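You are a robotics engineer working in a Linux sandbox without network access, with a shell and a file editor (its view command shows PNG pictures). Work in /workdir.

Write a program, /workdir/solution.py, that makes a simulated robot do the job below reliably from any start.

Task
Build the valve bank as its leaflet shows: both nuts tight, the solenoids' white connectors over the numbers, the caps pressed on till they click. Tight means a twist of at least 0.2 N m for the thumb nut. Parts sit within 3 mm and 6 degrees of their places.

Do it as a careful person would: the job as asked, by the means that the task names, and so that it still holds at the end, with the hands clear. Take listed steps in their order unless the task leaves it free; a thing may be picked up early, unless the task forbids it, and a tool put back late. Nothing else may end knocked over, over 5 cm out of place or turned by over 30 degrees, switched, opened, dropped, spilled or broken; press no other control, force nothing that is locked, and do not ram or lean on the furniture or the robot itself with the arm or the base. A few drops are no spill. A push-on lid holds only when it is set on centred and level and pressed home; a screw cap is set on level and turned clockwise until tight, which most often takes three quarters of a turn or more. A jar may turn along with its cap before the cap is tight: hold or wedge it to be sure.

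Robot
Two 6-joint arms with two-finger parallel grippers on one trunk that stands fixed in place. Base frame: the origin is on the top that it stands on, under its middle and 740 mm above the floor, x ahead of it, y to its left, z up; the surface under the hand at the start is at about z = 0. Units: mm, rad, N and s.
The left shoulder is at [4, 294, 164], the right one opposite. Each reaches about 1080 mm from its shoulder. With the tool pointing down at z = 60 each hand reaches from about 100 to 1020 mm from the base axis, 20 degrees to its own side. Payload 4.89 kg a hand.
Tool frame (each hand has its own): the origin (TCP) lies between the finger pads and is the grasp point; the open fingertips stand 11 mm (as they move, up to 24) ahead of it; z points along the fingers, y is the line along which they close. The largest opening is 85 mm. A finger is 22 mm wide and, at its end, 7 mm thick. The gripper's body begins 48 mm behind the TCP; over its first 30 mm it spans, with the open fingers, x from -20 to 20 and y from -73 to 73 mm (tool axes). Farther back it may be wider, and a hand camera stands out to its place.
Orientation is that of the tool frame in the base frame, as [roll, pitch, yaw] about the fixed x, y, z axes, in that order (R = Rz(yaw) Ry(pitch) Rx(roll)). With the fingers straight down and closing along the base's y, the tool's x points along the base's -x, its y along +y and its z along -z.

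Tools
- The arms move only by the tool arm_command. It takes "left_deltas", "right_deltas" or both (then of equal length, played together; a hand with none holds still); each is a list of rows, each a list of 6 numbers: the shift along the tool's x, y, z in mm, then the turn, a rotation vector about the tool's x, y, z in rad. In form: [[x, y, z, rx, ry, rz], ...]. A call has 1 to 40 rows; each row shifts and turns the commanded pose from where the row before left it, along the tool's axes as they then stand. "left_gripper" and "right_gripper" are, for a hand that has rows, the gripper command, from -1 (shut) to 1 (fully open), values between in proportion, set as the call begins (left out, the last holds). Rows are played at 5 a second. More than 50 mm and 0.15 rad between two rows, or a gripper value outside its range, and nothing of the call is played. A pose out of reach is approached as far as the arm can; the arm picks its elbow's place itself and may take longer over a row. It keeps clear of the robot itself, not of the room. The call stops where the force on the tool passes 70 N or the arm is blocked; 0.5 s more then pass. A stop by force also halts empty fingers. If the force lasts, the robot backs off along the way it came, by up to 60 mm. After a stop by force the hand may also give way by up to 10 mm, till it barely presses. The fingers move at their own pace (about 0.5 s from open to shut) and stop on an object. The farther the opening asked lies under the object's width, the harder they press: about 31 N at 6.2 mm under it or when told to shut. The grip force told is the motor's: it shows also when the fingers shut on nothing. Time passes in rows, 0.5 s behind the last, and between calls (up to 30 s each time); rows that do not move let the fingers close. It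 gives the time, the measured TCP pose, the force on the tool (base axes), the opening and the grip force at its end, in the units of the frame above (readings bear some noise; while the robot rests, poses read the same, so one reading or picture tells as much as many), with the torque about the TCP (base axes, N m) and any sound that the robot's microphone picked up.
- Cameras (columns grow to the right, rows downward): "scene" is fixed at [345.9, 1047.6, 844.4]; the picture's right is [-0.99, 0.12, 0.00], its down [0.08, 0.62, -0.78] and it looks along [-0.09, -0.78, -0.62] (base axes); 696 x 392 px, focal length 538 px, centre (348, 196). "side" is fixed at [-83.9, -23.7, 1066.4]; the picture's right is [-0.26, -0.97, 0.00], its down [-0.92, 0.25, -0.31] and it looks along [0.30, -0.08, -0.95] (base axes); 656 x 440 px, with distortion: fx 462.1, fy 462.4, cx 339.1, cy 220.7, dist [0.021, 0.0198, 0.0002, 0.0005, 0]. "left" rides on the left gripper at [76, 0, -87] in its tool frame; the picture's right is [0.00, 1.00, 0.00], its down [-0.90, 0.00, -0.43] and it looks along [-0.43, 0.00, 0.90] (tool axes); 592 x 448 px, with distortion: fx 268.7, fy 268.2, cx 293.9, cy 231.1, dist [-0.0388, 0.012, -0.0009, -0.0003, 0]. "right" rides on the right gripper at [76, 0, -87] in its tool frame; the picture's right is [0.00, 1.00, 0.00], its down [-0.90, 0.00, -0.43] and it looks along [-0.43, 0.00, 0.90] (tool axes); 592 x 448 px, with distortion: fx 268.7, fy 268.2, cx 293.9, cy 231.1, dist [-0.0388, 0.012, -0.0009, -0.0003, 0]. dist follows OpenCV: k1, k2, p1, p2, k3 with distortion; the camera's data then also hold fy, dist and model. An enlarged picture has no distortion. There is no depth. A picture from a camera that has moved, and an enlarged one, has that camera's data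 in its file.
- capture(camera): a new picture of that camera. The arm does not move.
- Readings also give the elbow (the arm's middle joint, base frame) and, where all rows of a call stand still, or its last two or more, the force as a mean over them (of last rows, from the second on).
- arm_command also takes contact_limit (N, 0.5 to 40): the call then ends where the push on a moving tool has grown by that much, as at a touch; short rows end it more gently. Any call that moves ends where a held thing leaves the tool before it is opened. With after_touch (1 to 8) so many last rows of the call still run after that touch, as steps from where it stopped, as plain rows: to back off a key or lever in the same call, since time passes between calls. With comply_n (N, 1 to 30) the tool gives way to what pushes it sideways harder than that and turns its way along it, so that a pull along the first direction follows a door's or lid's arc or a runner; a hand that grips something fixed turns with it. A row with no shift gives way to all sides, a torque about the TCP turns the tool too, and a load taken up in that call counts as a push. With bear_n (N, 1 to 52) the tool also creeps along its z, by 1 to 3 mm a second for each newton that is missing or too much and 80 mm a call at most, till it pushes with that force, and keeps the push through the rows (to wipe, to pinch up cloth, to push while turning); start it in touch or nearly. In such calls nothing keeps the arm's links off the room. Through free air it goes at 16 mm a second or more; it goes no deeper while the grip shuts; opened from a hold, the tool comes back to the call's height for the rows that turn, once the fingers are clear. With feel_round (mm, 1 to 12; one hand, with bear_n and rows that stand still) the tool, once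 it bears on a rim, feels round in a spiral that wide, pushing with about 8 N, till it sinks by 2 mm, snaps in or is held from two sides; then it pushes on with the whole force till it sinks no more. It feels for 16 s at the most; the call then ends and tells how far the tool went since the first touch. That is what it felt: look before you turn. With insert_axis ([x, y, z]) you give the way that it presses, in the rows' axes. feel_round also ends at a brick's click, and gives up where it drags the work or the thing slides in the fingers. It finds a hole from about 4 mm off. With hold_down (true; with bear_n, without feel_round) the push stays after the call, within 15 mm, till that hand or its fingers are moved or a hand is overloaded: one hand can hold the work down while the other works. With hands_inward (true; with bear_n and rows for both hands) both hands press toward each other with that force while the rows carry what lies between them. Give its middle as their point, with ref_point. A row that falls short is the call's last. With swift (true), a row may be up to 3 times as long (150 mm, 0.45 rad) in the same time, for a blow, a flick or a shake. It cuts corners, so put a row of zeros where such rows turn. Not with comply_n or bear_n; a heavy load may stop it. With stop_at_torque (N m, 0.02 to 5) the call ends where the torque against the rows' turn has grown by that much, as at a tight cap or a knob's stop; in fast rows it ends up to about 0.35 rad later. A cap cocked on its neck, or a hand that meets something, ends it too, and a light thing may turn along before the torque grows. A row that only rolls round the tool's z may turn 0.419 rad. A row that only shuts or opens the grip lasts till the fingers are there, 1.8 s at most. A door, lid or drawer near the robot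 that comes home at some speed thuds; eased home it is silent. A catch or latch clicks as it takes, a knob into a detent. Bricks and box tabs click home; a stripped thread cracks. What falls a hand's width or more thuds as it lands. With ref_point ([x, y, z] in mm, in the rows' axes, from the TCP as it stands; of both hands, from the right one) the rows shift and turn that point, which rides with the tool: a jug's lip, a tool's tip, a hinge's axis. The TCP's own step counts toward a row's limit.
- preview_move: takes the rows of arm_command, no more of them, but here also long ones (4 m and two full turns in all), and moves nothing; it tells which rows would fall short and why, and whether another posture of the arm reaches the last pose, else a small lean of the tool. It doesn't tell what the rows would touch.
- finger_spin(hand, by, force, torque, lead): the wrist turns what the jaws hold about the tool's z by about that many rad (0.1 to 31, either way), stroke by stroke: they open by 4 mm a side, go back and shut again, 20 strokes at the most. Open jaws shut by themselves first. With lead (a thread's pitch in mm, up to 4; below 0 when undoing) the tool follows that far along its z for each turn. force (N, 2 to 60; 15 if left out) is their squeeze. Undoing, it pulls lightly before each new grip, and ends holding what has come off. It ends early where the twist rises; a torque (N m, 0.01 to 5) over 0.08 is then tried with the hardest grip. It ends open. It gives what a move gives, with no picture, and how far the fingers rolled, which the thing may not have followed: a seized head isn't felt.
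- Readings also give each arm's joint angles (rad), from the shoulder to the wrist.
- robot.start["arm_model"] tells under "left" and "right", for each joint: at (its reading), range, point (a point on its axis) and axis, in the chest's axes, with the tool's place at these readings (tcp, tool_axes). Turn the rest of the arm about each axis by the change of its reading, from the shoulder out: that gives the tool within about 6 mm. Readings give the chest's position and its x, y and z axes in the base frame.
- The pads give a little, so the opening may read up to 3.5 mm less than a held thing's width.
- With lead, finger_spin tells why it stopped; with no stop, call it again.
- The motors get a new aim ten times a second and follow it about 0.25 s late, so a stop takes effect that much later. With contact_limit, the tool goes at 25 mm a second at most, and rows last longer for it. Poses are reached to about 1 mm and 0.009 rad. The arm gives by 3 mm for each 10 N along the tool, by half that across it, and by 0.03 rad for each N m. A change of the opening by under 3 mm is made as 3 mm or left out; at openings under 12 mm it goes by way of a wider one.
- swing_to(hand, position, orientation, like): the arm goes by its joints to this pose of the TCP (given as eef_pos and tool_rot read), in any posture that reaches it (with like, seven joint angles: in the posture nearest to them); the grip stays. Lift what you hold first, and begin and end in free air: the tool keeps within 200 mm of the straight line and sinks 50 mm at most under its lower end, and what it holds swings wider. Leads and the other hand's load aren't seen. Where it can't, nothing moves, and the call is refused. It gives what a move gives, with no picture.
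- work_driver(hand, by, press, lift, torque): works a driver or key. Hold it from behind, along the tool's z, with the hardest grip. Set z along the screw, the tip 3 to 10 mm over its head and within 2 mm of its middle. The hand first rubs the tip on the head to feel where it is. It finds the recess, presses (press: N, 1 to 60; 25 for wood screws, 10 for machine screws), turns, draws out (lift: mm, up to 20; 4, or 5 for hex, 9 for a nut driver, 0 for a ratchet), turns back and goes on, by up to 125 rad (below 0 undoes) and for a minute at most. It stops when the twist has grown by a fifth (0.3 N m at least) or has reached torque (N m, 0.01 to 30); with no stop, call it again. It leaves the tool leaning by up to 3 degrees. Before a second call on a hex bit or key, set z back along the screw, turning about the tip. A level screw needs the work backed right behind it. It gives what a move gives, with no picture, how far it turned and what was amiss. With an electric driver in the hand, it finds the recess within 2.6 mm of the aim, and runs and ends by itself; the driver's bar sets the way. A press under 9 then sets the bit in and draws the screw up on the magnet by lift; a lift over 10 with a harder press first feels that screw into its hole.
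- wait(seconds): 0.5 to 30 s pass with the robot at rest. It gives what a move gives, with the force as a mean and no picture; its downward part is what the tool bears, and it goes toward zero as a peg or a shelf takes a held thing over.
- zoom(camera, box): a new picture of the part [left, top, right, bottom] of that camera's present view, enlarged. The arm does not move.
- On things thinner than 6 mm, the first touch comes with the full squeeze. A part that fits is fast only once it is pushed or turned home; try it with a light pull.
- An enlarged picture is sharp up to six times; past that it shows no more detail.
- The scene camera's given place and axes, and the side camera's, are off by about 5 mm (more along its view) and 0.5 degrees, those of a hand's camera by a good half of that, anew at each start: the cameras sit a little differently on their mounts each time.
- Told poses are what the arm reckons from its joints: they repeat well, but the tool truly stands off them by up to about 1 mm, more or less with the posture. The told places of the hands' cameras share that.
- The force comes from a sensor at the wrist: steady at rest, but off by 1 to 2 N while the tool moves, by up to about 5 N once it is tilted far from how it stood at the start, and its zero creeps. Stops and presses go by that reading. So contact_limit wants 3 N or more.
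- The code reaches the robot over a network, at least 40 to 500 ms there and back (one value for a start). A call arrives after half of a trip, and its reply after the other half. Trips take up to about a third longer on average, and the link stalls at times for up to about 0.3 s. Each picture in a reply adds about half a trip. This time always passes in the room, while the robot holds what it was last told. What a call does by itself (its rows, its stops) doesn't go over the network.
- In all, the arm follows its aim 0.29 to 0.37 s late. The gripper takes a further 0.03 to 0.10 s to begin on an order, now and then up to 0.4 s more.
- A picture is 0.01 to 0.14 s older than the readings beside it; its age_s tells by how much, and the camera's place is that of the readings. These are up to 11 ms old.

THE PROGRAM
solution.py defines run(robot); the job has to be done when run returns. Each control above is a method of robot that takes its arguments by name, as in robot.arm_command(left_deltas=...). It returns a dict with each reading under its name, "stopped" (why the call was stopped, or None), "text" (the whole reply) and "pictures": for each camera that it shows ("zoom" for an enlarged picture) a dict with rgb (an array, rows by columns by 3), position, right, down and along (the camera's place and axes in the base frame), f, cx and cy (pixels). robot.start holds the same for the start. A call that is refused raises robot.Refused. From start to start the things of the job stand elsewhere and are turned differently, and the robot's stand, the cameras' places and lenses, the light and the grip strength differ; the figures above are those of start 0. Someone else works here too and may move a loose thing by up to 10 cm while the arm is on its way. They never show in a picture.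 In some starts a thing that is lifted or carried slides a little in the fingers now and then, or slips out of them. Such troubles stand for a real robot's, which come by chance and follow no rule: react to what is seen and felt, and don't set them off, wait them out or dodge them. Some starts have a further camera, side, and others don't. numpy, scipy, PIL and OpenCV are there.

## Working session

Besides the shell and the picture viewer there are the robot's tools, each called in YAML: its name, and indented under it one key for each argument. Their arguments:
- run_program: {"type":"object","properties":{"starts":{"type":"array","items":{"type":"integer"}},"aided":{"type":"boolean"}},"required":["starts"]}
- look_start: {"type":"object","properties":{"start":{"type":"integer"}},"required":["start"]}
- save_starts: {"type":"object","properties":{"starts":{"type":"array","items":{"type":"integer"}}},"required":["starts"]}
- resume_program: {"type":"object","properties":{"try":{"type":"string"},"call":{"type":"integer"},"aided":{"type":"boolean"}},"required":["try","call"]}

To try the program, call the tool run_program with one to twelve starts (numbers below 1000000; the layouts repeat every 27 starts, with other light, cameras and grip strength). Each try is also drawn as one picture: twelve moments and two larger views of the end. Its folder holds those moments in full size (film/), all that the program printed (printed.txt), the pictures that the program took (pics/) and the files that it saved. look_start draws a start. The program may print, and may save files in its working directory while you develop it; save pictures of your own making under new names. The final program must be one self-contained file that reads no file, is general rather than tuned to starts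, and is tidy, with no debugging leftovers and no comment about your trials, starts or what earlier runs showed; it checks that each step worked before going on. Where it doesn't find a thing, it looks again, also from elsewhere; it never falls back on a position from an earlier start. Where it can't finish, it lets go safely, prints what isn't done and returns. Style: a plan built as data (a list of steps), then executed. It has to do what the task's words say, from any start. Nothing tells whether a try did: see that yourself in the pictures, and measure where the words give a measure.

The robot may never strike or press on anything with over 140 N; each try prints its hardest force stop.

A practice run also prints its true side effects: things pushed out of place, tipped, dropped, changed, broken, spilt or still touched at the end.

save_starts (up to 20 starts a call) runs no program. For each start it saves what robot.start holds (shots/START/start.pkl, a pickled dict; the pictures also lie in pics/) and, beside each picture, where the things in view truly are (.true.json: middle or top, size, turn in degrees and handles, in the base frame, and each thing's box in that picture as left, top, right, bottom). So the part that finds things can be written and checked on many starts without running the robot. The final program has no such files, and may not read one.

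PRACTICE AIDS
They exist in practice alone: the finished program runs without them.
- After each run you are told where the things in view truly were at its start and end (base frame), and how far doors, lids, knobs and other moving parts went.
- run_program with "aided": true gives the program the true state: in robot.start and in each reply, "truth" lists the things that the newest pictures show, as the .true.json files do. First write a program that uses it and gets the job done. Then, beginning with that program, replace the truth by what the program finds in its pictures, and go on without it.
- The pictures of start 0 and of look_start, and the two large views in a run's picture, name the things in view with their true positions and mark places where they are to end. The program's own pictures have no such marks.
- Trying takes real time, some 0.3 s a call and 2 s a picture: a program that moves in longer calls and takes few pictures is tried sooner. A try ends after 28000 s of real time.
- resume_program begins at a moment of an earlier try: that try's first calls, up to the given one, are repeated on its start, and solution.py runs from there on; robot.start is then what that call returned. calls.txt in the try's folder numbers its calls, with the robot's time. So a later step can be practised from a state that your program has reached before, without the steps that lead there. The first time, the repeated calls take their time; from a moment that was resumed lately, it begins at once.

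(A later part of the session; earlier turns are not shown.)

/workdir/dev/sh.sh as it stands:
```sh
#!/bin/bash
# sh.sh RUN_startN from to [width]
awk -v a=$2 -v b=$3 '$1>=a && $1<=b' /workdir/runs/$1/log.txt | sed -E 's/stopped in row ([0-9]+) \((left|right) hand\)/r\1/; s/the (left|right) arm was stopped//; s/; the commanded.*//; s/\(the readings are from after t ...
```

run_program:
  starts: [108,109,111,112,113,114,115,116,117,119,120,126]
  aided: false

```text
start 108: the program ran to its end; ended at 860 s after 564 calls; force stops 0; side effects: none; picture: runs/033_start108/film.png
truly, at the start (base frame, mm): valve cartridge middle [312.0, 61.0, 39.0], turned -15.0 degrees; valve cartridge middle [350.0, 248.0, 39.0], turned -160.0 degrees; valve cartridge middle [339.0, 133.0, 39.0], turned 61.0 degrees; clamp bar middle [200.0, 259.0, 18.0], turned -91.0 degrees; red solenoid middle [163.0, -322.0, 16.0], turned -3.0 degrees; black solenoid middle [326.0, -61.0, 16.0], turned -104.0 degrees; green solenoid middle [361.0, -431.0, 16.0], turned -128.0 degrees; thumb nut middle [47.0, -130.0, 9.0], turned -53.0 degrees; thumb nut middle [228.0, -246.0, 9.0], turned -14.0 degrees; solenoid cap middle [137.0, -264.0, 8.0], turned 153.0 degrees; solenoid cap middle [322.0, -118.0, 8.0], turned -91.0 degrees; solenoid cap middle [13.0, -76.0, 8.0], turned -72.0 degrees; valve bank leaflet middle [485.0, -53.0, 133.0], turned -92.0 degrees; stock carton middle [549.0, -370.0, 50.0], turned -89.0 degrees; stock carton middle [549.0, -550.0, 65.0], turned -90.0 degrees; stock carton middle [549.0, 264.0, 45.0], turned -91.0 degrees
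truly, at the end (base frame, mm): valve cartridge middle [204.0, -1.0, 61.0], turned -89.0 degrees; valve cartridge middle [204.0, -105.0, 61.0], turned -115.0 degrees; valve cartridge middle [204.0, -53.0, 61.0], turned 92.0 degrees; clamp bar middle [204.0, -52.0, 54.0], turned -90.0 degrees; red solenoid middle [198.0, -1.0, 74.0], turned -89.0 degrees; black solenoid middle [199.0, -52.0, 74.0], turned -90.0 degrees; green solenoid middle [199.0, -105.0, 74.0], turned -90.0 degrees; thumb nut middle [204.0, -153.0, 67.0], turned -21.0 degrees; thumb nut middle [204.0, 47.0, 67.0], turned 107.0 degrees; solenoid cap middle [204.0, -53.0, 99.0], turned 154.0 degrees; solenoid cap middle [204.0, -1.0, 99.0], turned -30.0 degrees; solenoid cap middle [204.0, -105.0, 99.0], turned -103.0 degrees
The valve bank is built.

start 109: the program ran to its end; ended at 1039 s after 600 calls; force stops 0; side effects: none; picture: runs/033_start109/film.png
truly, at the start (base frame, mm): valve cartridge middle [306.0, 152.0, 39.0], turned -131.0 degrees; valve cartridge middle [164.0, 65.0, 39.0], turned 115.0 degrees; valve cartridge middle [241.0, 301.0, 39.0], turned 60.0 degrees; clamp bar middle [120.0, 229.0, 18.0], turned -55.0 degrees; red solenoid middle [247.0, -360.0, 16.0], turned 145.0 degrees; black solenoid middle [373.0, -222.0, 16.0], turned 93.0 degrees; green solenoid middle [344.0, -342.0, 16.0], turned -1.0 degrees; thumb nut middle [177.0, -242.0, 9.0], turned 35.0 degrees; thumb nut middle [296.0, -298.0, 9.0], turned 72.0 degrees; solenoid cap middle [378.0, -14.0, 8.0], turned -47.0 degrees; solenoid cap middle [324.0, -84.0, 8.0], turned 132.0 degrees; solenoid cap middle [394.0, -77.0, 8.0], turned -168.0 degrees; stock carton middle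 [599.0, 314.0, 45.0], turned -91.0 degrees; valve bank leaflet middle [528.0, -3.0, 133.0], turned -90.0 degrees; stock carton middle [599.0, -320.0, 50.0], turned -90.0 degrees; stock carton middle [599.0, 494.0, 60.0], turned -90.0 degrees
truly, at the end (base frame, mm): valve cartridge middle [254.0, -55.0, 61.0], turned -115.0 degrees; valve cartridge middle [254.0, -3.0, 61.0], turned 131.0 degrees; valve cartridge middle [254.0, 49.0, 61.0], turned -58.0 degrees; clamp bar middle [254.0, -2.0, 54.0], turned -90.0 degrees; red solenoid middle [248.0, 49.0, 74.0], turned -90.0 degrees; black solenoid middle [248.0, -2.0, 74.0], turned -90.0 degrees; green solenoid middle [248.0, -55.0, 74.0], turned -90.0 degrees; thumb nut middle [254.0, -103.0, 67.0], turned 176.0 degrees; thumb nut middle [254.0, 97.0, 67.0], turned 97.0 degrees; solenoid cap middle [254.0, 49.0, 99.0], turned -47.0 degrees; solenoid cap middle [254.0, -55.0, 99.0], turned -138.0 degrees; solenoid cap middle [254.0, -3.0, 99.0], turned 146.0 degrees
The valve bank is built.

start 111: the program ran to its end; ended at 841 s after 581 calls; force stops 0; side effects: none; picture: runs/033_start111/film.png
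truly, at the start (base frame, mm): valve cartridge middle [392.0, 192.0, 39.0], turned 177.0 degrees; valve cartridge middle [384.0, 79.0, 39.0], turned -21.0 degrees; valve cartridge middle [389.0, -124.0, 39.0], turned 76.0 degrees; clamp bar middle [174.0, 204.0, 18.0], turned -73.0 degrees; red solenoid middle [213.0, -501.0, 16.0], turned -93.0 degrees; black solenoid middle [151.0, -174.0, 16.0], turned -39.0 degrees; green solenoid middle [329.0, -276.0, 16.0], turned 117.0 degrees; thumb nut middle [271.0, -374.0, 9.0], turned 75.0 degrees; thumb nut middle [98.0, -262.0, 9.0], turned -19.0 degrees; solenoid cap middle [164.0, -30.0, 8.0], turned -73.0 degrees; solenoid cap middle [349.0, -408.0, 8.0], turned 74.0 degrees; solenoid cap middle [375.0, -607.0, 8.0], turned -50.0 degrees; stock carton middle [599.0, 214.0, 45.0], turned -91.0 degrees; stock carton middle [599.0, 394.0, 60.0], turned -89.0 degrees; stock carton middle [599.0, -420.0, 50.0], turned -89.0 degrees; valve bank leaflet middle [537.0, -103.0, 133.0], turned -91.0 degrees
truly, at the end (base frame, mm): valve cartridge middle [254.0, -155.0, 61.0], turned -137.0 degrees; valve cartridge middle [254.0, -51.0, 61.0], turned -94.0 degrees; valve cartridge middle [254.0, -103.0, 61.0], turned 106.0 degrees; clamp bar middle [254.0, -102.0, 54.0], turned -90.0 degrees; red solenoid middle [248.0, -51.0, 74.0], turned -90.0 degrees; black solenoid middle [249.0, -103.0, 74.0], turned -90.0 degrees; green solenoid middle [248.0, -155.0, 74.0], turned -90.0 degrees; thumb nut middle [254.0, -3.0, 67.0], turned -172.0 degrees; thumb nut middle [254.0, -203.0, 67.0], turned 87.0 degrees; solenoid cap middle [254.0, -103.0, 100.0], turned -103.0 degrees; solenoid cap middle [254.0, -51.0, 100.0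], turned -16.0 degrees; solenoid cap middle [255.0, -155.0, 100.0], turned 10.0 degrees
The valve bank is built.

start 112: the program ran to its end; ended at 686 s after 521 calls; force stops 0; side effects: none; picture: runs/033_start112/film.png
truly, at the start (base frame, mm): valve cartridge middle [346.0, 58.0, 39.0], turned -139.0 degrees; valve cartridge middle [319.0, 164.0, 39.0], turned 118.0 degrees; valve cartridge middle [361.0, -6.0, 39.0], turned 130.0 degrees; clamp bar middle [245.0, 312.0, 18.0], turned -84.0 degrees; red solenoid middle [300.0, -278.0, 16.0], turned -69.0 degrees; black solenoid middle [77.0, -174.0, 16.0], turned -130.0 degrees; green solenoid middle [188.0, -11.0, 16.0], turned 82.0 degrees; thumb nut middle [334.0, -333.0, 9.0], turned 95.0 degrees; thumb nut middle [275.0, -380.0, 9.0], turned 168.0 degrees; solenoid cap middle [209.0, -394.0, 8.0], turned -11.0 degrees; solenoid cap middle [135.0, -40.0, 8.0], turned -154.0 degrees; solenoid cap middle [290.0, -200.0, 8.0], turned 110.0 degrees; stock carton middle [599.0, 314.0, 45.0], turned -91.0 degrees; stock carton middle [599.0, -320.0, 50.0], turned -89.0 degrees; stock carton middle [599.0, -500.0, 65.0], turned -90.0 degrees; stock carton middle [599.0, 494.0, 60.0], turned -89.0 degrees
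truly, at the end (base frame, mm): valve cartridge middle [254.0, -55.0, 61.0], turned -139.0 degrees; valve cartridge middle [254.0, 49.0, 61.0], turned 0.0 degrees; valve cartridge middle [254.0, -3.0, 61.0], turned 160.0 degrees; clamp bar middle [254.0, -2.0, 54.0], turned -90.0 degrees; red solenoid middle [248.0, 49.0, 74.0], turned -90.0 degrees; black solenoid middle [248.0, -3.0, 74.0], turned -90.0 degrees; green solenoid middle [248.0, -55.0, 74.0], turned -90.0 degrees; thumb nut middle [254.0, 97.0, 67.0], turned 137.0 degrees; thumb nut middle [254.0, -103.0, 67.0], turned -69.0 degrees; solenoid cap middle [254.0, -55.0, 99.0], turned 34.0 degrees; solenoid cap middle [254.0, -2.0, 100.0], turned -169.0 degrees; solenoid cap middle [254.0, 49.0, 100.0], turned -159.0 degrees
The valve bank is built.

start 113: the program ran to its end; ended at 1139 s after 711 calls; force stops 0; side effects: none; picture: runs/033_start113/film.png
truly, at the start (base frame, mm): valve cartridge middle [359.0, 172.0, 39.0], turned -118.0 degrees; valve cartridge middle [68.0, -41.0, 39.0], turned -97.0 degrees; valve cartridge middle [293.0, -24.0, 39.0], turned -10.0 degrees; clamp bar middle [163.0, 233.0, 18.0], turned -96.0 degrees; red solenoid middle [181.0, -387.0, 16.0], turned 111.0 degrees; black solenoid middle [239.0, -505.0, 16.0], turned 41.0 degrees; green solenoid middle [321.0, -206.0, 16.0], turned -32.0 degrees; thumb nut middle [276.0, -413.0, 9.0], turned 133.0 degrees; thumb nut middle [220.0, -333.0, 9.0], turned -93.0 degrees; solenoid cap middle [347.0, -494.0, 8.0], turned 168.0 degrees; solenoid cap middle [350.0, -53.0, 8.0], turned -27.0 degrees; solenoid cap middle [351.0, -355.0, 8.0], turned -101.0 degrees; valve bank leaflet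 middle [478.0, -103.0, 133.0], turned -90.0 degrees; stock carton middle [549.0, 214.0, 45.0], turned -91.0 degrees; stock carton middle [549.0, -600.0, 65.0], turned -90.0 degrees; stock carton middle [549.0, -420.0, 50.0], turned -90.0 degrees
truly, at the end (base frame, mm): valve cartridge middle [204.0, -103.0, 61.0], turned -86.0 degrees; valve cartridge middle [204.0, -155.0, 61.0], turned 107.0 degrees; valve cartridge middle [204.0, -51.0, 61.0], turned -145.0 degrees; clamp bar middle [203.0, -103.0, 54.0], turned -90.0 degrees; red solenoid middle [198.0, -51.0, 74.0], turned -90.0 degrees; black solenoid middle [198.0, -103.0, 74.0], turned -90.0 degrees; green solenoid middle [198.0, -155.0, 74.0], turned -90.0 degrees; thumb nut middle [204.0, -203.0, 67.0], turned -157.0 degrees; thumb nut middle [204.0, -3.0, 67.0], turned 26.0 degrees; solenoid cap middle [204.0, -155.0, 99.0], turned -147.0 degrees; solenoid cap middle [204.0, -103.0, 99.0], turned -72.0 degrees; solenoid cap middle [204.0, -51.0, 100.0], turned -159.0 degrees
The valve bank is built.

start 114: the program ran to its end; ended at 1905 s after 1011 calls; force stops 0; side effects: none; picture: runs/033_start114/film.png
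truly, at the start (base frame, mm): valve cartridge middle [143.0, 107.0, 39.0], turned -56.0 degrees; valve cartridge middle [352.0, -15.0, 39.0], turned 54.0 degrees; valve cartridge middle [347.0, -119.0, 39.0], turned -23.0 degrees; clamp bar middle [216.0, 200.0, 18.0], turned -89.0 degrees; red solenoid middle [325.0, -265.0, 16.0], turned -114.0 degrees; black solenoid middle [148.0, -276.0, 16.0], turned 20.0 degrees; green solenoid middle [134.0, -66.0, 16.0], turned -71.0 degrees; thumb nut middle [285.0, -441.0, 9.0], turned 53.0 degrees; thumb nut middle [427.0, -389.0, 9.0], turned 23.0 degrees; solenoid cap middle [379.0, -536.0, 8.0], turned 39.0 degrees; solenoid cap middle [176.0, -362.0, 8.0], turned -46.0 degrees; solenoid cap middle [377.0, -207.0, 8.0], turned -36.0 degrees; valve bank leaflet middle [519.0, -103.0, 133.0], turned -92.0 degrees; stock carton middle [599.0, 214.0, 45.0], turned -91.0 degrees; stock carton middle [599.0, -600.0, 65.0], turned -90.0 degrees; stock carton middle [599.0, -420.0, 50.0], turned -89.0 degrees
truly, at the end (base frame, mm): 
Not done: thumb nut onto stud 2, thumb nut 2 tight, red solenoid onto station 1, black solenoid onto station 2, green solenoid onto station 3, cap onto station 1, cap onto station 2, cap onto station 3.

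start 115: the program ran to its end; ended at 783 s after 550 calls; force stops 0; side effects: none; picture: runs/033_start115/film.png
truly, at the start (base frame, mm): valve cartridge middle [159.0, 52.0, 39.0], turned -170.0 degrees; valve cartridge middle [377.0, 142.0, 39.0], turned 121.0 degrees; valve cartridge middle [350.0, -61.0, 39.0], turned -22.0 degrees; clamp bar middle [212.0, 332.0, 18.0], turned -91.0 degrees; red solenoid middle [313.0, -465.0, 16.0], turned 65.0 degrees; black solenoid middle [249.0, -293.0, 16.0], turned -38.0 degrees; green solenoid middle [386.0, -316.0, 16.0], turned 33.0 degrees; thumb nut middle [340.0, -238.0, 9.0], turned -82.0 degrees; thumb nut middle [63.0, -285.0, 9.0], turned 74.0 degrees; solenoid cap middle [100.0, -6.0, 8.0], turned -30.0 degrees; solenoid cap middle [396.0, -145.0, 8.0], turned 74.0 degrees; solenoid cap middle [346.0, -179.0, 8.0], turned -135.0 degrees; stock carton middle [599.0, -320.0, 50.0], turned -90.0 degrees; stock carton middle [599.0, 314.0, 45.0], turned -91.0 degrees; valve bank leaflet middle [528.0, -3.0, 133.0], turned -90.0 degrees; cartridge rack middle [327.0, 297.0, 10.0], turned -90.0 degrees
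truly, at the end (base frame, mm): valve cartridge middle [254.0, -55.0, 61.0], turned -169.0 degrees; valve cartridge middle [254.0, -3.0, 61.0], turned 151.0 degrees; valve cartridge middle [254.0, 49.0, 61.0], turned 39.0 degrees; clamp bar middle [254.0, -4.0, 54.0], turned -90.0 degrees; red solenoid middle [248.0, 48.0, 74.0], turned -91.0 degrees; black solenoid middle [248.0, -3.0, 74.0], turned -90.0 degrees; green solenoid middle [248.0, -56.0, 74.0], turned -90.0 degrees; thumb nut middle [254.0, 97.0, 67.0], turned -38.0 degrees; thumb nut middle [254.0, -103.0, 67.0], turned -147.0 degrees; solenoid cap middle [254.0, -55.0, 100.0], turned -89.0 degrees; solenoid cap middle [254.0, -3.0, 100.0], turned 29.0 degrees; solenoid cap middle [254.0, 49.0, 99.0], turned -136.0 degrees
The valve bank is built.

start 116: the program ran to its end; ended at 1081 s after 708 calls; force stops 0; side effects: none; picture: runs/033_start116/film.png
truly, at the start (base frame, mm): valve cartridge middle [222.0, 139.0, 45.0], turned -103.0 degrees; valve cartridge middle [94.0, 140.0, 39.0], turned -157.0 degrees; valve cartridge middle [113.0, 306.0, 39.0], turned -127.0 degrees; clamp bar middle [228.0, 310.0, 18.0], turned -89.0 degrees; red solenoid middle [134.0, -118.0, 16.0], turned 125.0 degrees; black solenoid middle [102.0, 6.0, 16.0], turned -95.0 degrees; green solenoid middle [403.0, -388.0, 16.0], turned 86.0 degrees; thumb nut middle [260.0, -275.0, 9.0], turned -152.0 degrees; thumb nut middle [255.0, -387.0, 9.0], turned -14.0 degrees; solenoid cap middle [164.0, 88.0, 8.0], turned 80.0 degrees; solenoid cap middle [267.0, -481.0, 8.0], turned 44.0 degrees; solenoid cap middle [91.0, -262.0, 8.0], turned 149.0 degrees; stock carton middle [599.0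, 314.0, 45.0], turned -91.0 degrees; stock carton middle [599.0, 494.0, 60.0], turned -90.0 degrees; stock carton middle [599.0, -320.0, 50.0], turned -90.0 degrees; valve bank leaflet middle [504.0, -3.0, 133.0], turned -88.0 degrees
truly, at the end (base frame, mm): valve cartridge middle [254.0, -3.0, 61.0], turned -134.0 degrees; valve cartridge middle [254.0, 49.0, 61.0], turned 83.0 degrees; valve cartridge middle [254.0, -55.0, 61.0], turned 103.0 degrees; clamp bar middle [253.0, -3.0, 54.0], turned -90.0 degrees; red solenoid middle [248.0, 48.0, 74.0], turned -90.0 degrees; black solenoid middle [248.0, -4.0, 74.0], turned -90.0 degrees; green solenoid middle [249.0, -55.0, 74.0], turned -90.0 degrees; thumb nut middle [254.0, 97.0, 67.0], turned -14.0 degrees; thumb nut middle [254.0, -103.0, 67.0], turned 70.0 degrees; solenoid cap middle [254.0, 49.0, 100.0], turned 155.0 degrees; solenoid cap middle [254.0, -55.0, 100.0], turned 59.0 degrees; solenoid cap middle [254.0, -3.0, 99.0], turned 134.0 degrees
The valve bank is built.

start 117: the program ran to its end; ended at 745 s after 519 calls; force stops 0; side effects: none; picture: runs/033_start117/film.png
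truly, at the start (base frame, mm): valve cartridge middle [226.0, 357.0, 39.0], turned 55.0 degrees; valve cartridge middle [352.0, -147.0, 39.0], turned -152.0 degrees; valve cartridge middle [404.0, 181.0, 39.0], turned -7.0 degrees; clamp bar middle [180.0, 184.0, 18.0], turned -118.0 degrees; red solenoid middle [235.0, -596.0, 16.0], turned -83.0 degrees; black solenoid middle [175.0, -91.0, 16.0], turned 66.0 degrees; green solenoid middle [287.0, -326.0, 16.0], turned 27.0 degrees; thumb nut middle [381.0, -399.0, 9.0], turned 44.0 degrees; thumb nut middle [389.0, -451.0, 9.0], turned -77.0 degrees; solenoid cap middle [390.0, -42.0, 8.0], turned -147.0 degrees; solenoid cap middle [331.0, -504.0, 8.0], turned 91.0 degrees; solenoid cap middle [105.0, -223.0, 8.0], turned 16.0 degrees; valve bank leaflet middle [528.0, -103.0, 133.0], turned -90.0 degrees; stock carton middle [599.0, 214.0, 45.0], turned -91.0 degrees; stock carton middle [599.0, 394.0, 60.0], turned -90.0 degrees; stock carton middle [599.0, -420.0, 50.0], turned -90.0 degrees
truly, at the end (base frame, mm): valve cartridge middle [254.0, -51.0, 61.0], turned -80.0 degrees; valve cartridge middle [254.0, -103.0, 61.0], turned -102.0 degrees; valve cartridge middle [254.0, -155.0, 61.0], turned 37.0 degrees; clamp bar middle [253.0, -103.0, 54.0], turned -90.0 degrees; red solenoid middle [248.0, -52.0, 74.0], turned -90.0 degrees; black solenoid middle [248.0, -103.0, 74.0], turned -90.0 degrees; green solenoid middle [248.0, -155.0, 74.0], turned -90.0 degrees; thumb nut middle [254.0, -3.0, 67.0], turned 85.0 degrees; thumb nut middle [254.0, -203.0, 67.0], turned -7.0 degrees; solenoid cap middle [254.0, -103.0, 100.0], turned 167.0 degrees; solenoid cap middle [254.0, -155.0, 99.0], turned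 106.0 degrees; solenoid cap middle [254.0, -51.0, 99.0], turned 16.0 degrees
The valve bank is built.

start 119: the program ran to its end; ended at 854 s after 596 calls; force stops 0; side effects: none; picture: runs/033_start119/film.png
truly, at the start (base frame, mm): valve cartridge middle [371.0, 108.0, 39.0], turned 10.0 degrees; valve cartridge middle [84.0, 203.0, 39.0], turned 119.0 degrees; valve cartridge middle [424.0, 280.0, 39.0], turned -47.0 degrees; clamp bar middle [249.0, 341.0, 18.0], turned -89.0 degrees; red solenoid middle [325.0, -237.0, 16.0], turned -78.0 degrees; black solenoid middle [234.0, -212.0, 16.0], turned 147.0 degrees; green solenoid middle [220.0, -460.0, 16.0], turned -13.0 degrees; thumb nut middle [325.0, -450.0, 9.0], turned -21.0 degrees; thumb nut middle [43.0, -197.0, 9.0], turned -114.0 degrees; solenoid cap middle [78.0, 17.0, 8.0], turned -72.0 degrees; solenoid cap middle [302.0, -291.0, 8.0], turned -5.0 degrees; solenoid cap middle [387.0, -341.0, 8.0], turned -59.0 degrees; stock carton middle [599.0, 314.0, 45.0], turned -91.0 degrees; stock carton middle [599.0, -320.0, 50.0], turned -90.0 degrees; stock carton middle [599.0, 494.0, 60.0], turned -90.0 degrees; valve bank leaflet middle [528.0, -3.0, 133.0], turned -90.0 degrees
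truly, at the end (base frame, mm): valve cartridge middle [254.0, -3.0, 61.0], turned 39.0 degrees; valve cartridge middle [254.0, 49.0, 61.0], turned 5.0 degrees; valve cartridge middle [254.0, -55.0, 61.0], turned 27.0 degrees; clamp bar middle [254.0, -4.0, 54.0], turned -90.0 degrees; red solenoid middle [248.0, 49.0, 74.0], turned -90.0 degrees; black solenoid middle [248.0, -4.0, 74.0], turned -90.0 degrees; green solenoid middle [248.0, -56.0, 74.0], turned -90.0 degrees; thumb nut middle [254.0, 97.0, 67.0], turned 24.0 degrees; thumb nut middle [254.0, -103.0, 67.0], turned 23.0 degrees; solenoid cap middle [254.0, -55.0, 100.0], turned -132.0 degrees; solenoid cap middle [254.0, 49.0, 99.0], turned -96.0 degrees; solenoid cap middle [254.0, -3.0, 99.0], turned -59.0 degrees
The valve bank is built.

start 120: the program ran to its end; ended at 778 s after 533 calls; force stops 0; side effects: none; picture: runs/033_start120/film.png
truly, at the start (base frame, mm): valve cartridge middle [326.0, 106.0, 39.0], turned 9.0 degrees; valve cartridge middle [363.0, 302.0, 39.0], turned -50.0 degrees; valve cartridge middle [14.0, 234.0, 39.0], turned -98.0 degrees; clamp bar middle [202.0, 336.0, 18.0], turned -89.0 degrees; red solenoid middle [101.0, -15.0, 16.0], turned 90.0 degrees; black solenoid middle [113.0, 75.0, 16.0], turned -75.0 degrees; green solenoid middle [355.0, -260.0, 16.0], turned -141.0 degrees; thumb nut middle [300.0, -39.0, 9.0], turned -74.0 degrees; thumb nut middle [260.0, -369.0, 9.0], turned 64.0 degrees; solenoid cap middle [94.0, -269.0, 8.0], turned 104.0 degrees; solenoid cap middle [131.0, -313.0, 8.0], turned 128.0 degrees; solenoid cap middle [206.0, -252.0, 8.0], turned 162.0 degrees; stock carton middle [549.0, -270.0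, 50.0], turned -90.0 degrees; stock carton middle [549.0, -450.0, 65.0], turned -90.0 degrees; valve bank leaflet middle [485.0, 43.0, 133.0], turned -91.0 degrees; stock carton middle [549.0, 364.0, 45.0], turned -91.0 degrees
truly, at the end (base frame, mm): valve cartridge middle [204.0, 47.0, 61.0], turned 26.0 degrees; valve cartridge middle [204.0, -5.0, 61.0], turned -5.0 degrees; valve cartridge middle [204.0, 99.0, 61.0], turned 141.0 degrees; clamp bar middle [204.0, 47.0, 54.0], turned -90.0 degrees; red solenoid middle [198.0, 98.0, 74.0], turned -90.0 degrees; black solenoid middle [198.0, 47.0, 74.0], turned -90.0 degrees; green solenoid middle [198.0, -5.0, 74.0], turned -91.0 degrees; thumb nut middle [204.0, 147.0, 67.0], turned -18.0 degrees; thumb nut middle [204.0, -53.0, 67.0], turned -175.0 degrees; solenoid cap middle [204.0, 47.0, 100.0], turned 88.0 degrees; solenoid cap middle [204.0, -6.0, 100.0], turned 158.0 degrees; solenoid cap middle [205.0, 98.0, 100.0], turned -3.0 degrees
The valve bank is built.

start 126: the program ran to its end; ended at 835 s after 590 calls; force stops 0; side effects: none; picture: runs/033_start126/film.png
truly, at the start (base frame, mm): valve cartridge middle [398.0, 214.0, 39.0], turned -117.0 degrees; valve cartridge middle [331.0, 39.0, 39.0], turned -7.0 degrees; valve cartridge middle [224.0, 469.0, 39.0], turned -43.0 degrees; clamp bar middle [180.0, 313.0, 18.0], turned -100.0 degrees; red solenoid middle [189.0, -231.0, 16.0], turned 53.0 degrees; black solenoid middle [152.0, 27.0, 16.0], turned -53.0 degrees; green solenoid middle [264.0, -423.0, 16.0], turned -6.0 degrees; thumb nut middle [242.0, -338.0, 9.0], turned 68.0 degrees; thumb nut middle [329.0, -378.0, 9.0], turned -125.0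 degrees; solenoid cap middle [364.0, -148.0, 8.0], turned 98.0 degrees; solenoid cap middle [111.0, -124.0, 8.0], turned -37.0 degrees; solenoid cap middle [352.0, -247.0, 8.0], turned -9.0 degrees; valve bank leaflet middle [533.0, 0.0, 133.0], turned -90.0 degrees; stock carton middle [599.0, -320.0, 50.0], turned -90.0 degrees; stock carton middle [599.0, 314.0, 45.0], turned -91.0 degrees; cartridge rack middle [327.0, 297.0, 10.0], turned -90.0 degrees
truly, at the end (base frame, mm): valve cartridge middle [254.0, 48.0, 61.0], turned -12.0 degrees; valve cartridge middle [254.0, -55.0, 61.0], turned 11.0 degrees; clamp bar middle [254.0, -3.0, 54.0], turned -90.0 degrees; red solenoid middle [248.0, 49.0, 74.0], turned -90.0 degrees; black solenoid middle [248.0, -3.0, 74.0], turned -90.0 degrees; green solenoid middle [248.0, -55.0, 74.0], turned -89.0 degrees; thumb nut middle [254.0, -103.0, 67.0], turned -165.0 degrees; thumb nut middle [254.0, 97.0, 67.0], turned -84.0 degrees; solenoid cap middle [254.0, -55.0, 99.0], turned 98.0 degrees; solenoid cap middle [254.0, 49.0, 100.0], turned 53.0 degrees; solenoid cap middle [254.0, -3.0, 99.0], turned -10.0 degrees
The valve bank is built.
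```

```bash
cd /workdir; for r in runs/033_start*; do echo "$r $(grep -c DONE $r/log.txt)"; grep '!!!' $r/log.txt | grep -v 'is built' | sed -E 's/stopped in row ([0-9]+) \((left|right) hand\)/r\1/; s/the (left|right) arm was stopped//; s/; the commanded.*//' | cut -c1-130; done
```

```text
runs/033_start108 14
runs/033_start109 14
  457 !!! [161] clamp bar over the stems: the clamp bar has slid in the fingers
  476 !!! [167] clamp bar over the stems: : r1: the held thing left the tool
 1116 !!! [399] black solenoid onto station 2: the black solenoid does not go onto its seat
 1169 !!! [422] black solenoid onto station 2: : r6: the held thing left the tool
runs/033_start111 14
runs/033_start112 14
runs/033_start113 14
  476 !!! [151] cartridge into bore 3: : r9: the held thing left the tool
 1147 !!! [406] red solenoid onto station 1: : r6: the held thing left the tool
runs/033_start114 6
  912 !!! [305] thumb nut onto stud 2: : r7: the held thing left the tool
  982 !!! [336] thumb nut onto stud 2: the thumb nut has not caught its thread
 1036 !!! [360] thumb nut onto stud 2: : r6: the held thing left the tool
 1090 !!! [384] thumb nut onto stud 2: : r7: the held thing left the tool
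 1182 !!! [413] thumb nut onto stud 2: the thumb nut has not caught its thread
 1294 !!! [447] thumb nut onto stud 2: the thumb nut has not caught its thread
 1412 !!! [479] thumb nut onto stud 2: the thumb nut has not caught its thread
 1487 !!! [505] thumb nut onto stud 2: the thumb nut has slid in the fingers
 1582 !!! [537] thumb nut onto stud 2: the thumb nut has not caught its thread
 1696 !!! [573] thumb nut onto stud 2: the thumb nut has not caught its thread
 1811 !!! [611] thumb nut onto stud 2: the thumb nut has not caught its thread
 1839 !!! [617] thumb nut onto stud 2: : r15: the held thing left the tool
 1939 !!! [651] thumb nut onto stud 2: the thumb nut has not caught its thread
 2048 !!! [687] thumb nut onto stud 2: the thumb nut has not caught its thread
 2151 !!! [725] thumb nut onto stud 2: the thumb nut has not caught its thread
 2260 !!! [763] thumb nut onto stud 2: the thumb nut has not caught its thread
 2301 !!! [779] thumb nut onto stud 2: the thumb nut is no longer where it was seen
 2396 !!! [810] thumb nut onto stud 2: the thumb nut has not caught its thread
 2498 !!! [838] thumb nut onto stud 2: the thumb nut has slid in the fingers
 2646 !!! [874] thumb nut onto stud 2: the thumb nut has not caught its thread
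 2780 !!! [909] thumb nut onto stud 2: the thumb nut has not caught its thread
 2870 !!! [939] thumb nut onto stud 2: the thumb nut has slid in the fingers
 2960 !!! [965] thumb nut onto stud 2: the thumb nut has slid in the fingers
 3105 !!! [999] thumb nut onto stud 2: the thumb nut has not caught its thread
 3156 !!! [1011] Not done: thumb nut onto stud 2, thumb nut 2 tight, red solenoid onto station 1, black solenoid onto station 2, g
runs/033_start115 14
runs/033_start116 14
  373 !!! [146] cartridge into bore 3: : r6: the held thing left the tool
  423 !!! [158] cartridge into bore 3: the cartridge is no longer where it was seen
  473 !!! [173] cartridge into bore 3: the cartridge is no longer where it was seen
  515 !!! [185] cartridge into bore 3: the cartridge is no longer where it was seen
  561 !!! [197] cartridge into bore 3: the cartridge is no longer where it was seen
runs/033_start117 14
runs/033_start119 14
 1252 !!! [507] cap onto station 3: the cap is no longer where it was seen
 1293 !!! [524] cap onto station 3: the cap is no longer where it was seen
runs/033_start120 14
runs/033_start126 14
  166 !!! [74] cartridge into bore 1: : r7: the held thing left the tool
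```

```bash
cd /workdir; dev/sh.sh 033_start114 860 1300 170
```

```text
 867 id 46 brass [ 286. -441.] -> ('thumb nut', ([ 285.1, -440.6, 9. ]), 0, 0, 1.47)
 871 [277] near047 right thumb nut w 25 lean 0.17 relay [ 284.6 -441.1 2.7] fit [-0.5 -0.5] s 0.85 dz 2.7 None
 876 [282] gripped048 w 25.1 g 26.0 fit [-0.4 -0.2] s 0.88 off [ 0.2 -0.2 -0.8] slide [-0.9 1.5] 0.6 s 0.96 None
 888 [288] r5: TOUCH 
 896 id 49 brass [ 372. -404.] -> ('thumb nut', ([ 371.4, -403.8, 9. ]), 0, 0, 1.51)
 899 [297] near050 right thumb nut w 25 lean 0.00 [ 371.4 -403.8 0. ] fit [-0.1 -0. ] s 0.87 dz 0.0 None
 904 [301] gripped051 w 24.8 g 25.6 fit [ 0.2 -0.2] s 0.88 off [-0.2 -0.3 1.2] slide [ 0.5 -0.7] -0.6 s 0.88 None
 912 [305] r7: the held thing left the tool thud
 912 !!! [305] thumb nut onto stud 2: : r7: the held thing left the tool
 919 id 52 brass [ 337. -450.] -> ('thumb nut', ([ 336.6, -449.6, 9. ]), 0, 0, 1.4)
 930 id 53 brass [ 335. -451.] -> ('thumb nut', ([ 335.3, -451.3, 9. ]), 0, 0, 1.36)
 934 [318] near054 right thumb nut w 25 lean 0.00 [ 333.7 -451.6 -4.9] fit [-1.6 -0.2] s 0.85 dz -4.9 None
 940 [323] gripped055 w 25.1 g 26.0 fit [-0.3 0.1] s 0.73 off [-0.4 -0.2 0.1] slide [-0. -0.1] -0.8 s 0.76 None
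 958 [329] gauge056 w 25.1 still 0.92 of 73 med 0.02 slide [-0.1 0.1] -0.5 s 0.71 None
 959 [330] manifold057 [ 253.66 -102.58 0. ] [-0.11 0.14 -0. ] s 0.82 232
 965 [334] left -12.0 tcp [ 253.9 -202.7 83.9] F [-1.4, -0.3, 3.8] Tz 0.03 w 25.1 g 25.7 q5 -1.73
 978 [335] started tcp [ 254.8 -202.9 82.4] F [-2.2, -0.1, 6.6] Tz 0.05 w 24.8 g 25.7 q5 2.85
 982 !!! [336] thumb nut onto stud 2: the thumb nut has not caught its thread
 1006 [343] r7: TOUCH 
 1015 id 58 brass [ 344. -454.] -> ('thumb nut', ([ 343.4, -454.2, 9. ]), 0, 0, 1.37)
 1021 [352] near059 right thumb nut w 25 lean 0.00 [ 344.1 -454.3 -2.9] fit [ 0.7 -0.1] s 0.75 dz -2.9 None
 1028 [356] gripped060 w 24.5 g 25.8 fit [-0.3 -0.3] s 0.73 off [ 0.8 -0.3 0.4] slide [-1. 1.4] -0.8 s 0.78 None
 1036 [360] r6: the held thing left the tool thud
 1036 !!! [360] thumb nut onto stud 2: : r6: the held thing left the tool
 1046 id 61 brass [ 349. -404.] -> ('thumb nut', ([ 349.1, -404.1, 9. ]), 0, 0, 1.38)
 1063 id 62 brass [ 350. -401.] -> ('thumb nut', ([ 349.6, -400.4, 9. ]), 0, 0, 1.34)
 1069 [375] near063 left thumb nut w 25 lean 0.00 [ 349.8 -401.9 -6. ] fit [ 0.2 -1.5] s 0.78 dz -6.0 None
 1078 [380] gripped064 w 25.1 g 25.9 fit [ 0. -0.] s 0.75 off [-0. 0. -0.] slide [-0. 0.] -0.2 s 0.75 None
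 1090 [384] r7: the held thing left the tool thud
 1090 !!! [384] thumb nut onto stud 2: : r7: the held thing left the tool
 1102 id 65 brass [ 326. -373.] -> ('thumb nut', ([ 326.2, -373.1, 9. ]), 0, 0, 1.42)
 1110 id 66 brass [ 327. -375.] -> ('thumb nut', ([ 327.4, -375. , 9. ]), 0, 0, 1.34)
 1117 [396] near067 left thumb nut w 25 lean 0.00 [ 325.9 -374.9 -5.3] fit [-1.5 0.1] s 0.83 dz -5.3 None
 1126 [401] gripped068 w 25.1 g 25.7 fit [ 0.1 -0. ] s 0.76 off [0. 0. 0.3] slide [-0.6 1. ] -0.1 s 0.75 None
 1151 [407] gauge069 w 25.1 still 0.96 of 75 med 0.01 slide [-0.5 0.8] -0.4 s 0.75 None
 1153 [408] manifold070 [ 253.97 -102.71 0. ] [ 0.31 -0.13 -0.01] s 0.96 303
 1161 [411] left -8.5 tcp [ 253.4 -202.9 87.6] F [0.0, -0.6, 0.3] Tz 0.03 w 25.1 g 25.9 q5 1.58
 1178 [412] started tcp [ 254.4 -203.1 83.8] F [2.5, 0.2, 4.3] Tz 0.04 w 25.1 g 26.0 q5 -2.86
 1182 !!! [413] thumb nut onto stud 2: the thumb nut has not caught its thread
 1214 [420] r7: TOUCH 
 1224 id 71 brass [ 344. -379.] -> ('thumb nut', ([ 343.7, -379.1, 9. ]), 0, 0, 1.31)
 1230 [429] near072 left thumb nut w 25 lean 0.00 [ 345.6 -379. -6. ] fit [1.9 0.1] s 0.70 dz -6.0 None
 1241 [435] gripped073 w 25.1 g 26.5 fit [0.1 0.1] s 0.66 off [-0.5 0.1 0.3] slide [-0.1 0. ] -0.2 s 0.67 None
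 1260 [441] gauge074 w 25.1 still 0.97 of 59 med 0.01 slide [-0. -0.] -0.3 s 0.72 None
 1262 [442] manifold075 [ 253.82 -102.61 0. ] [-0.15 0.1 0. ] s 0.95 300
 1269 [445] left -8.1 tcp [ 253.7 -202.7 88. ] F [-0.7, -1.2, 1.0] Tz 0.03 w 25.1 g 25.6 q5 1.58
 1289 [446] started tcp [ 254.7 -202.7 82.5] F [0.1, -0.9, 4.5] Tz 0.02 w 24.8 g 25.5 q5 -2.86
 1294 !!! [447] thumb nut onto stud 2: the thumb nut has not caught its thread
```

```bash
cd /workdir; cat dev/v.py; cat dev/ids.py; cat tmp/i1.py; sed -n 1,315p src/h_chart.py | grep -n 'def \|^[A-Z_]* *[=,]'
```

```text
# usage: v.py cols run/pkl ...  -> raw pictures to tmp/b.png
import sys,pickle,cv2,numpy as np
n=int(sys.argv[1]); ims=[cv2.imdecode(pickle.load(open('/workdir/runs/'+f+'.pkl','rb'))['view']['png'],1) for f in sys.argv[2:]]
ims=[cv2.resize(i,(480,363),interpolation=cv2.INTER_AREA) for i in ims]
while len(ims)%n: ims.append(ims[0]*0)
cv2.imwrite('/workdir/tmp/b.png',np.vstack([np.hstack(ims[i:i+n]) for i in range(0,len(ims),n)])[...,::-1])
exec(open('/workdir/dev/sv.py').read())
import pickle,re
KN={k.name:k for k in KINDS}
TN={'valve cartridge':'cartridge','solenoid cap':'cap','cartridge rack':'rack'}
def undump(d):
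    v=View.__new__(View); v.rgb=cv2.imdecode(d['png'],1)
    for k in('told','pose','focal','centre','lens'): setattr(v,k,d[k])
    v.size=np.array(v.rgb.shape[1::-1]); v.smooth=cv2.GaussianBlur(v.rgb.astype(np.float32),(0,0),.8)
    v.screens=[(Shape([{'Box':Box,'Rod':Rod}[n](*x) for n,x in sol]),p) for sol,p in d['screens']]
    return v
def case(f):
    d=pickle.load(open(f,'rb')); v=undump(d['view']); c=Chart(v,d['top'],d['white'])
    colour=KN[d['options'][0][0]].colour; cs=kindred(colour); p=c.point(d['cell'],12)
    opts=[(k,l) for k in KINDS if k.colour in cs for l in sorted({l for n,l in d['options']})]
    v.screens=[(sh,P) for sh,P in v.screens if not(sh.solids[0].colour in cs and sh.radius<130 and sh.solids[0].colour!='any' and len(sh.solids)<5 and norm(apply(P,sh.middle)[:2]-p[:2])<40)]; c=Chart(v,d['top'],d['white'])
    bl=c.blobs(cs,5,80); cell=min(bl,key=lambda x:norm(x-d['cell'])) if bl else d['cell']
    T=[(TN.get(t['name'],t['name']),np.array(t['centre']),t['yaw'],t['tilt']) for t in d['truth'] or []]
    T=[t for t in T if t[0] in KN and KN[t[0]].colour in cs]
    t=min(T,key=lambda t:norm(t[1][:2]-p[:2])) if T else None
    if t and norm(t[1][:2]-p[:2])>(45 if colour not in('blue','tan') else 120): t=None
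    return c,cell,opts,t
def judge(part,t):
    if part is None or t is None: return part is None and t is None,0,0,0
    n,ctr,yaw,tilt=t; d=norm(ctr[:2]-part.middle[:2]); ti=np.degrees(np.arccos(part.pose[2,2].clip(-1,1)))
    dy=np.degrees(wrap(heading(part.pose)-np.radians(yaw))) if 'sol' in n and tilt<10 else 0
    if 'sol' in n: tilt=min(tilt,180-tilt); ti=min(ti,180-ti)
    return n==part.kind.name and d<6 and abs(ti-tilt)<14 and abs(dy)<10 and abs(ctr[2]-part.middle[2])<3.5,d,ti,dy
exec(open('/workdir/dev/ids.py').read())
LEAST_MERIT=-9
F=sorted(glob.glob(sys.argv[2])); k=int(sys.argv[1]); R=[]; t0=time.time()
for f in F[k::2]:
    c,cell,opts,t=case(f); p=identify(c,cell,opts); j=judge(p,t)
    if not j[0] and opts[0][0].colour!='tan': print(f[5:],round(c.eye[2]),t and (t[0],t[3]),'->',p and (p.kind.name,p.middle.round(),round(float(p.merit),2)),np.round(j[1:]))
    elif p: R.append((p.kind.name,p.merit,j[1],c.eye[2]))
for n in KN:
    x=np.array([r[1:] for r in R if r[0]==n])
    if len(x): print(n,len(x),'merit',np.percentile(x[:,0],[0,10,50]),'err near',x[x[:,2]<300,1].max(initial=0).round(1),'far',x[:,1].max().round(1))
print(len(R),time.time()-t0)
6:HUES = {'red': (-20, 15), 'tan': (15, 36.5), 'brass': (36.5, 46.7), 'yellow': (46.7, 65),
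9:KINDRED = {'brass': ('brass', 'yellow'), 'yellow': ('brass', 'yellow')}
10:LEAST_SATURATION, BLACK_LEVEL = 0.3, 0.5
11:CHART_CELLS, LEAST_MERIT, SURE_MERIT, PROPPED_DOUBT = 800, 0.7, 1.2, 0.22
16:def kindred(colour):
20:def disc(radius):
25:def fill(canvas, cells, value):
37:    def __init__(self, view, bench, white=None):
62:    def erase(self, things):
68:    def mask(self, colours):
71:    def cells(self, points):
76:    def point(self, cell, z):
81:    def shadow(self, things, margin, colours=None):
91:    def blobs(self, colours, width, least_area):
99:    def has(self, colours, cell):
104:    def agreement(self, colour):
115:    def match(self, shape, pose, reach):
139:    def shows(self, shape, pose):
144:    def placed(self, shape, pose, colour, cell):
152:def window(image, low, high):
158:def best_supported(fits):
164:def find_manifold(charts):
177:def right_way_round(charts, pose):
179:    def shown(way):
186:def lights_at(charts, points):
195:def find_leaflet(charts):
212:def solenoid_order(view, sheet, white):
227:def find_cartons(charts):
241:def find_wall(charts, span):
250:def rest_poses(kind, attitude):
257:def edge_evidence(view, shape, pose):
268:def propped_poses(shape, pose):
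277:def identify(chart, cell, options):
291:    def judged(kind, pose, tilt):
307:def circle_contrast(view, pose, radius):
```

```bash
cd /workdir; sed -n '/^LEAST_MERIT/,$p' src/h_chart.py
```

```text
(no output)
```

```bash
cd /workdir; sed -n '104,150p;250,315p' src/h_chart.py; python3 dev/v.py 3 033_start114/{id049,id052,id053,near050,near054,near063,gripped051,gripped055,gauge056}
```

```text
    def agreement(self, colour):
        """What each cell says for a solid of a colour; for a grey one it can only speak against."""
        if colour not in self.agreements:
            if colour in self.masks:
                covered = self.blind | self.mask(self.masks)
                votes = np.select([self.masks[colour], self.mask(kindred(colour)), covered], [1, 0.4, -0.2], -1)
            else:
                votes = -0.5 * self.mask(HUES)
            self.agreements[colour] = votes.astype(np.float32)
        return self.agreements[colour]

    def match(self, shape, pose, reach):
        """Slides a shape over the bench to where its colours agree best with the chart.

        `agreed` is the area (mm2) that agrees less that which doesn't, `area` its coloured area.
        """
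        hulls = [self.cells(apply(pose, hull)) for hull in shape.hulls]
        low, high = np.vstack(hulls).min(0), np.vstack(hulls).max(0)
        slack = int(reach / self.cell) + 1
        low, high = np.floor(low).astype(int), np.ceil(high).astype(int) + 1
        if (high - low).max() > 2 * CHART_CELLS:
            return Guess(0.0, 1.0, pose)
        drawn = np.zeros((high - low)[::-1], np.uint8)
        colours = [solid.colour for solid in shape.solids]
        for index in shape.far_to_near(apply(inverse(pose), self.eye)):
            fill(drawn, hulls[index] - low, colours.index(colours[index]) + 1)
        scores = sum(cv2.matchTemplate(window(self.agreement(colour), low - slack, high + slack),
                                       (drawn == colours.index(colour) + 1).astype(np.float32),
                                       cv2.TM_CCORR) for colour in set(colours))
        _, best, _, place = cv2.minMaxLoc(scores)
        z = apply(pose, shape.middle)[2]
        slide = (np.array(place) - slack) * self.cell * (1 - z / self.eye[2])
        coloured = np.isin(drawn, [k + 1 for k, colour in enumerate(colours) if colour in self.masks])
        return Guess(best * self.cell ** 2, (coloured.sum() + 1) * self.cell ** 2, shift(*slide) @ pose)

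    def shows(self, shape, pose):
        """Near 1 where the shape's colours are there, near -1 where they are seen to be missing."""
        guess = self.match(shape, pose, 3)
        return guess.agreed / guess.area

    def placed(self, shape, pose, colour, cell):
        """The pose, shifted over the bench till the shape's solids of a colour show in a cell."""
        points = np.vstack([hull for solid, hull in zip(shape.solids, shape.hulls)
                            if solid.colour == colour])
        anchor = apply(pose, (points.min(0) + points.max(0)) / 2)
        return shift(*(self.point(cell, anchor[2]) - anchor)) @ pose

def rest_poses(kind, attitude):
    """The poses in which a kind of thing rests on the origin, turned all the way round."""
    spins = len(kind.alike(attitude))
    count = 1 if spins == ROUND else 24
    return [turn(z=2 * PI / spins * k / count) @ kind.resting(attitude) for k in range(count)]


def edge_evidence(view, shape, pose):
    """The length (mm) of a shape's edges that a picture shows, less that which it lacks."""
    _, pixels, normals = outline(view, shape, inverse(view.pose) @ pose)
    if len(pixels) == 0:
        return 0.0
    scale = view.scale(apply(pose, shape.middle))
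    gaps, strengths = nearest_edges(view, pixels, normals, 2 * scale)
    there = np.clip(strengths / view.grain / 4 - 0.5, 0, 1) * (np.abs(gaps) < max(scale, 1.2))
    return (there - 0.55).sum() * shape.spacing


def propped_poses(shape, pose):
    """A resting pose with each of its sides raised in turn, as when it leans on something."""
    flat = max(pose[:2, :3].T, key=norm)
    for way in np.array([[*flat, 0], [-flat[1], flat[0], 0]]):
        span = np.ptp(apply(pose, shape.corners) @ way)
        for rise in (-24, -9, 9, 24):
            yield shape.moved(pose, np.r_[0, 0, 0, np.cross(way, UP) * np.arctan(rise / span)])


def identify(chart, cell, options):
    """The part that best explains a patch of colour, of the (kind, level) options; or None."""
    guesses = []
    for kind, level in options:
        for attitude in kind.attitudes:
            poses = [chart.placed(kind.shape, shift(z=level) @ pose, kind.colour, cell)
                     for pose in rest_poses(kind, attitude)]
            matches = [chart.match(kind.shape, pose, 6 + kind.shape.radius / 3) for pose in poses]
            around = [each.agreed for each in matches]
            peaks = (around >= np.roll(around, 1)) & (around >= np.roll(around, -1))
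            guesses += [(guess, kind) for guess in itertools.compress(matches, peaks)]
    guesses.sort(key=lambda each: -each[0].agreed)
    most = guesses[0][0].agreed

    def judged(kind, pose, tilt):
        pose, _ = refine([chart.view], kind.shape, pose, (3, 3, 0, tilt, tilt, 0.15), (3, 2, 1.5, 1))
        guess = chart.match(kind.shape, pose, 0)
        edges = edge_evidence(chart.view, kind.shape, pose) / np.sqrt(most) / 10
        bias = -PROPPED_DOUBT if tilt else 0.04 * stands(pose)
        return guess.agreed / most + edges + bias, Part(kind, kind.plain(pose), guess.agreed / guess.area + edges)

    found = sorted((judged(kind, guess.pose, 0) for guess, kind in guesses[:20]
                    if guess.agreed > max(0.6 * most, 0.2 * guess.area)), key=itemgetter(0), reverse=True)
    if found and found[0][1].merit < SURE_MERIT:
        found += [judged(part.kind, chart.match(part.kind.shape, pose, 12).pose, 0.15) for _, part in found[:3]
                  for pose in propped_poses(part.kind.shape, part.pose) if part.kind.pinches]
    best = max(found, key=itemgetter(0))[1] if found else None
    return best if best and best.merit > LEAST_MERIT else None


def circle_contrast(view, pose, radius):
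    """How clearly a picture shows a circle about a pose's origin, at both ends of its diameters."""
    outward = ring(1, 0, 0, 0, 160)[0]
    centres = np.array(list(itertools.product(*[np.linspace(-1.5, 1.5, 13)] * 2, [0])))[:, None]
    inner, outer = (np.sqrt(view.sample(view.project(apply(pose, centres + each * outward))) + 8)
                    for each in (radius - 0.3, radius + 0.5))
    sectors = norm((inner - outer).reshape(len(centres), 2, -1, 8, 3).mean(3))
    return np.percentile(sectors.min(1), 65, axis=1).max()
```

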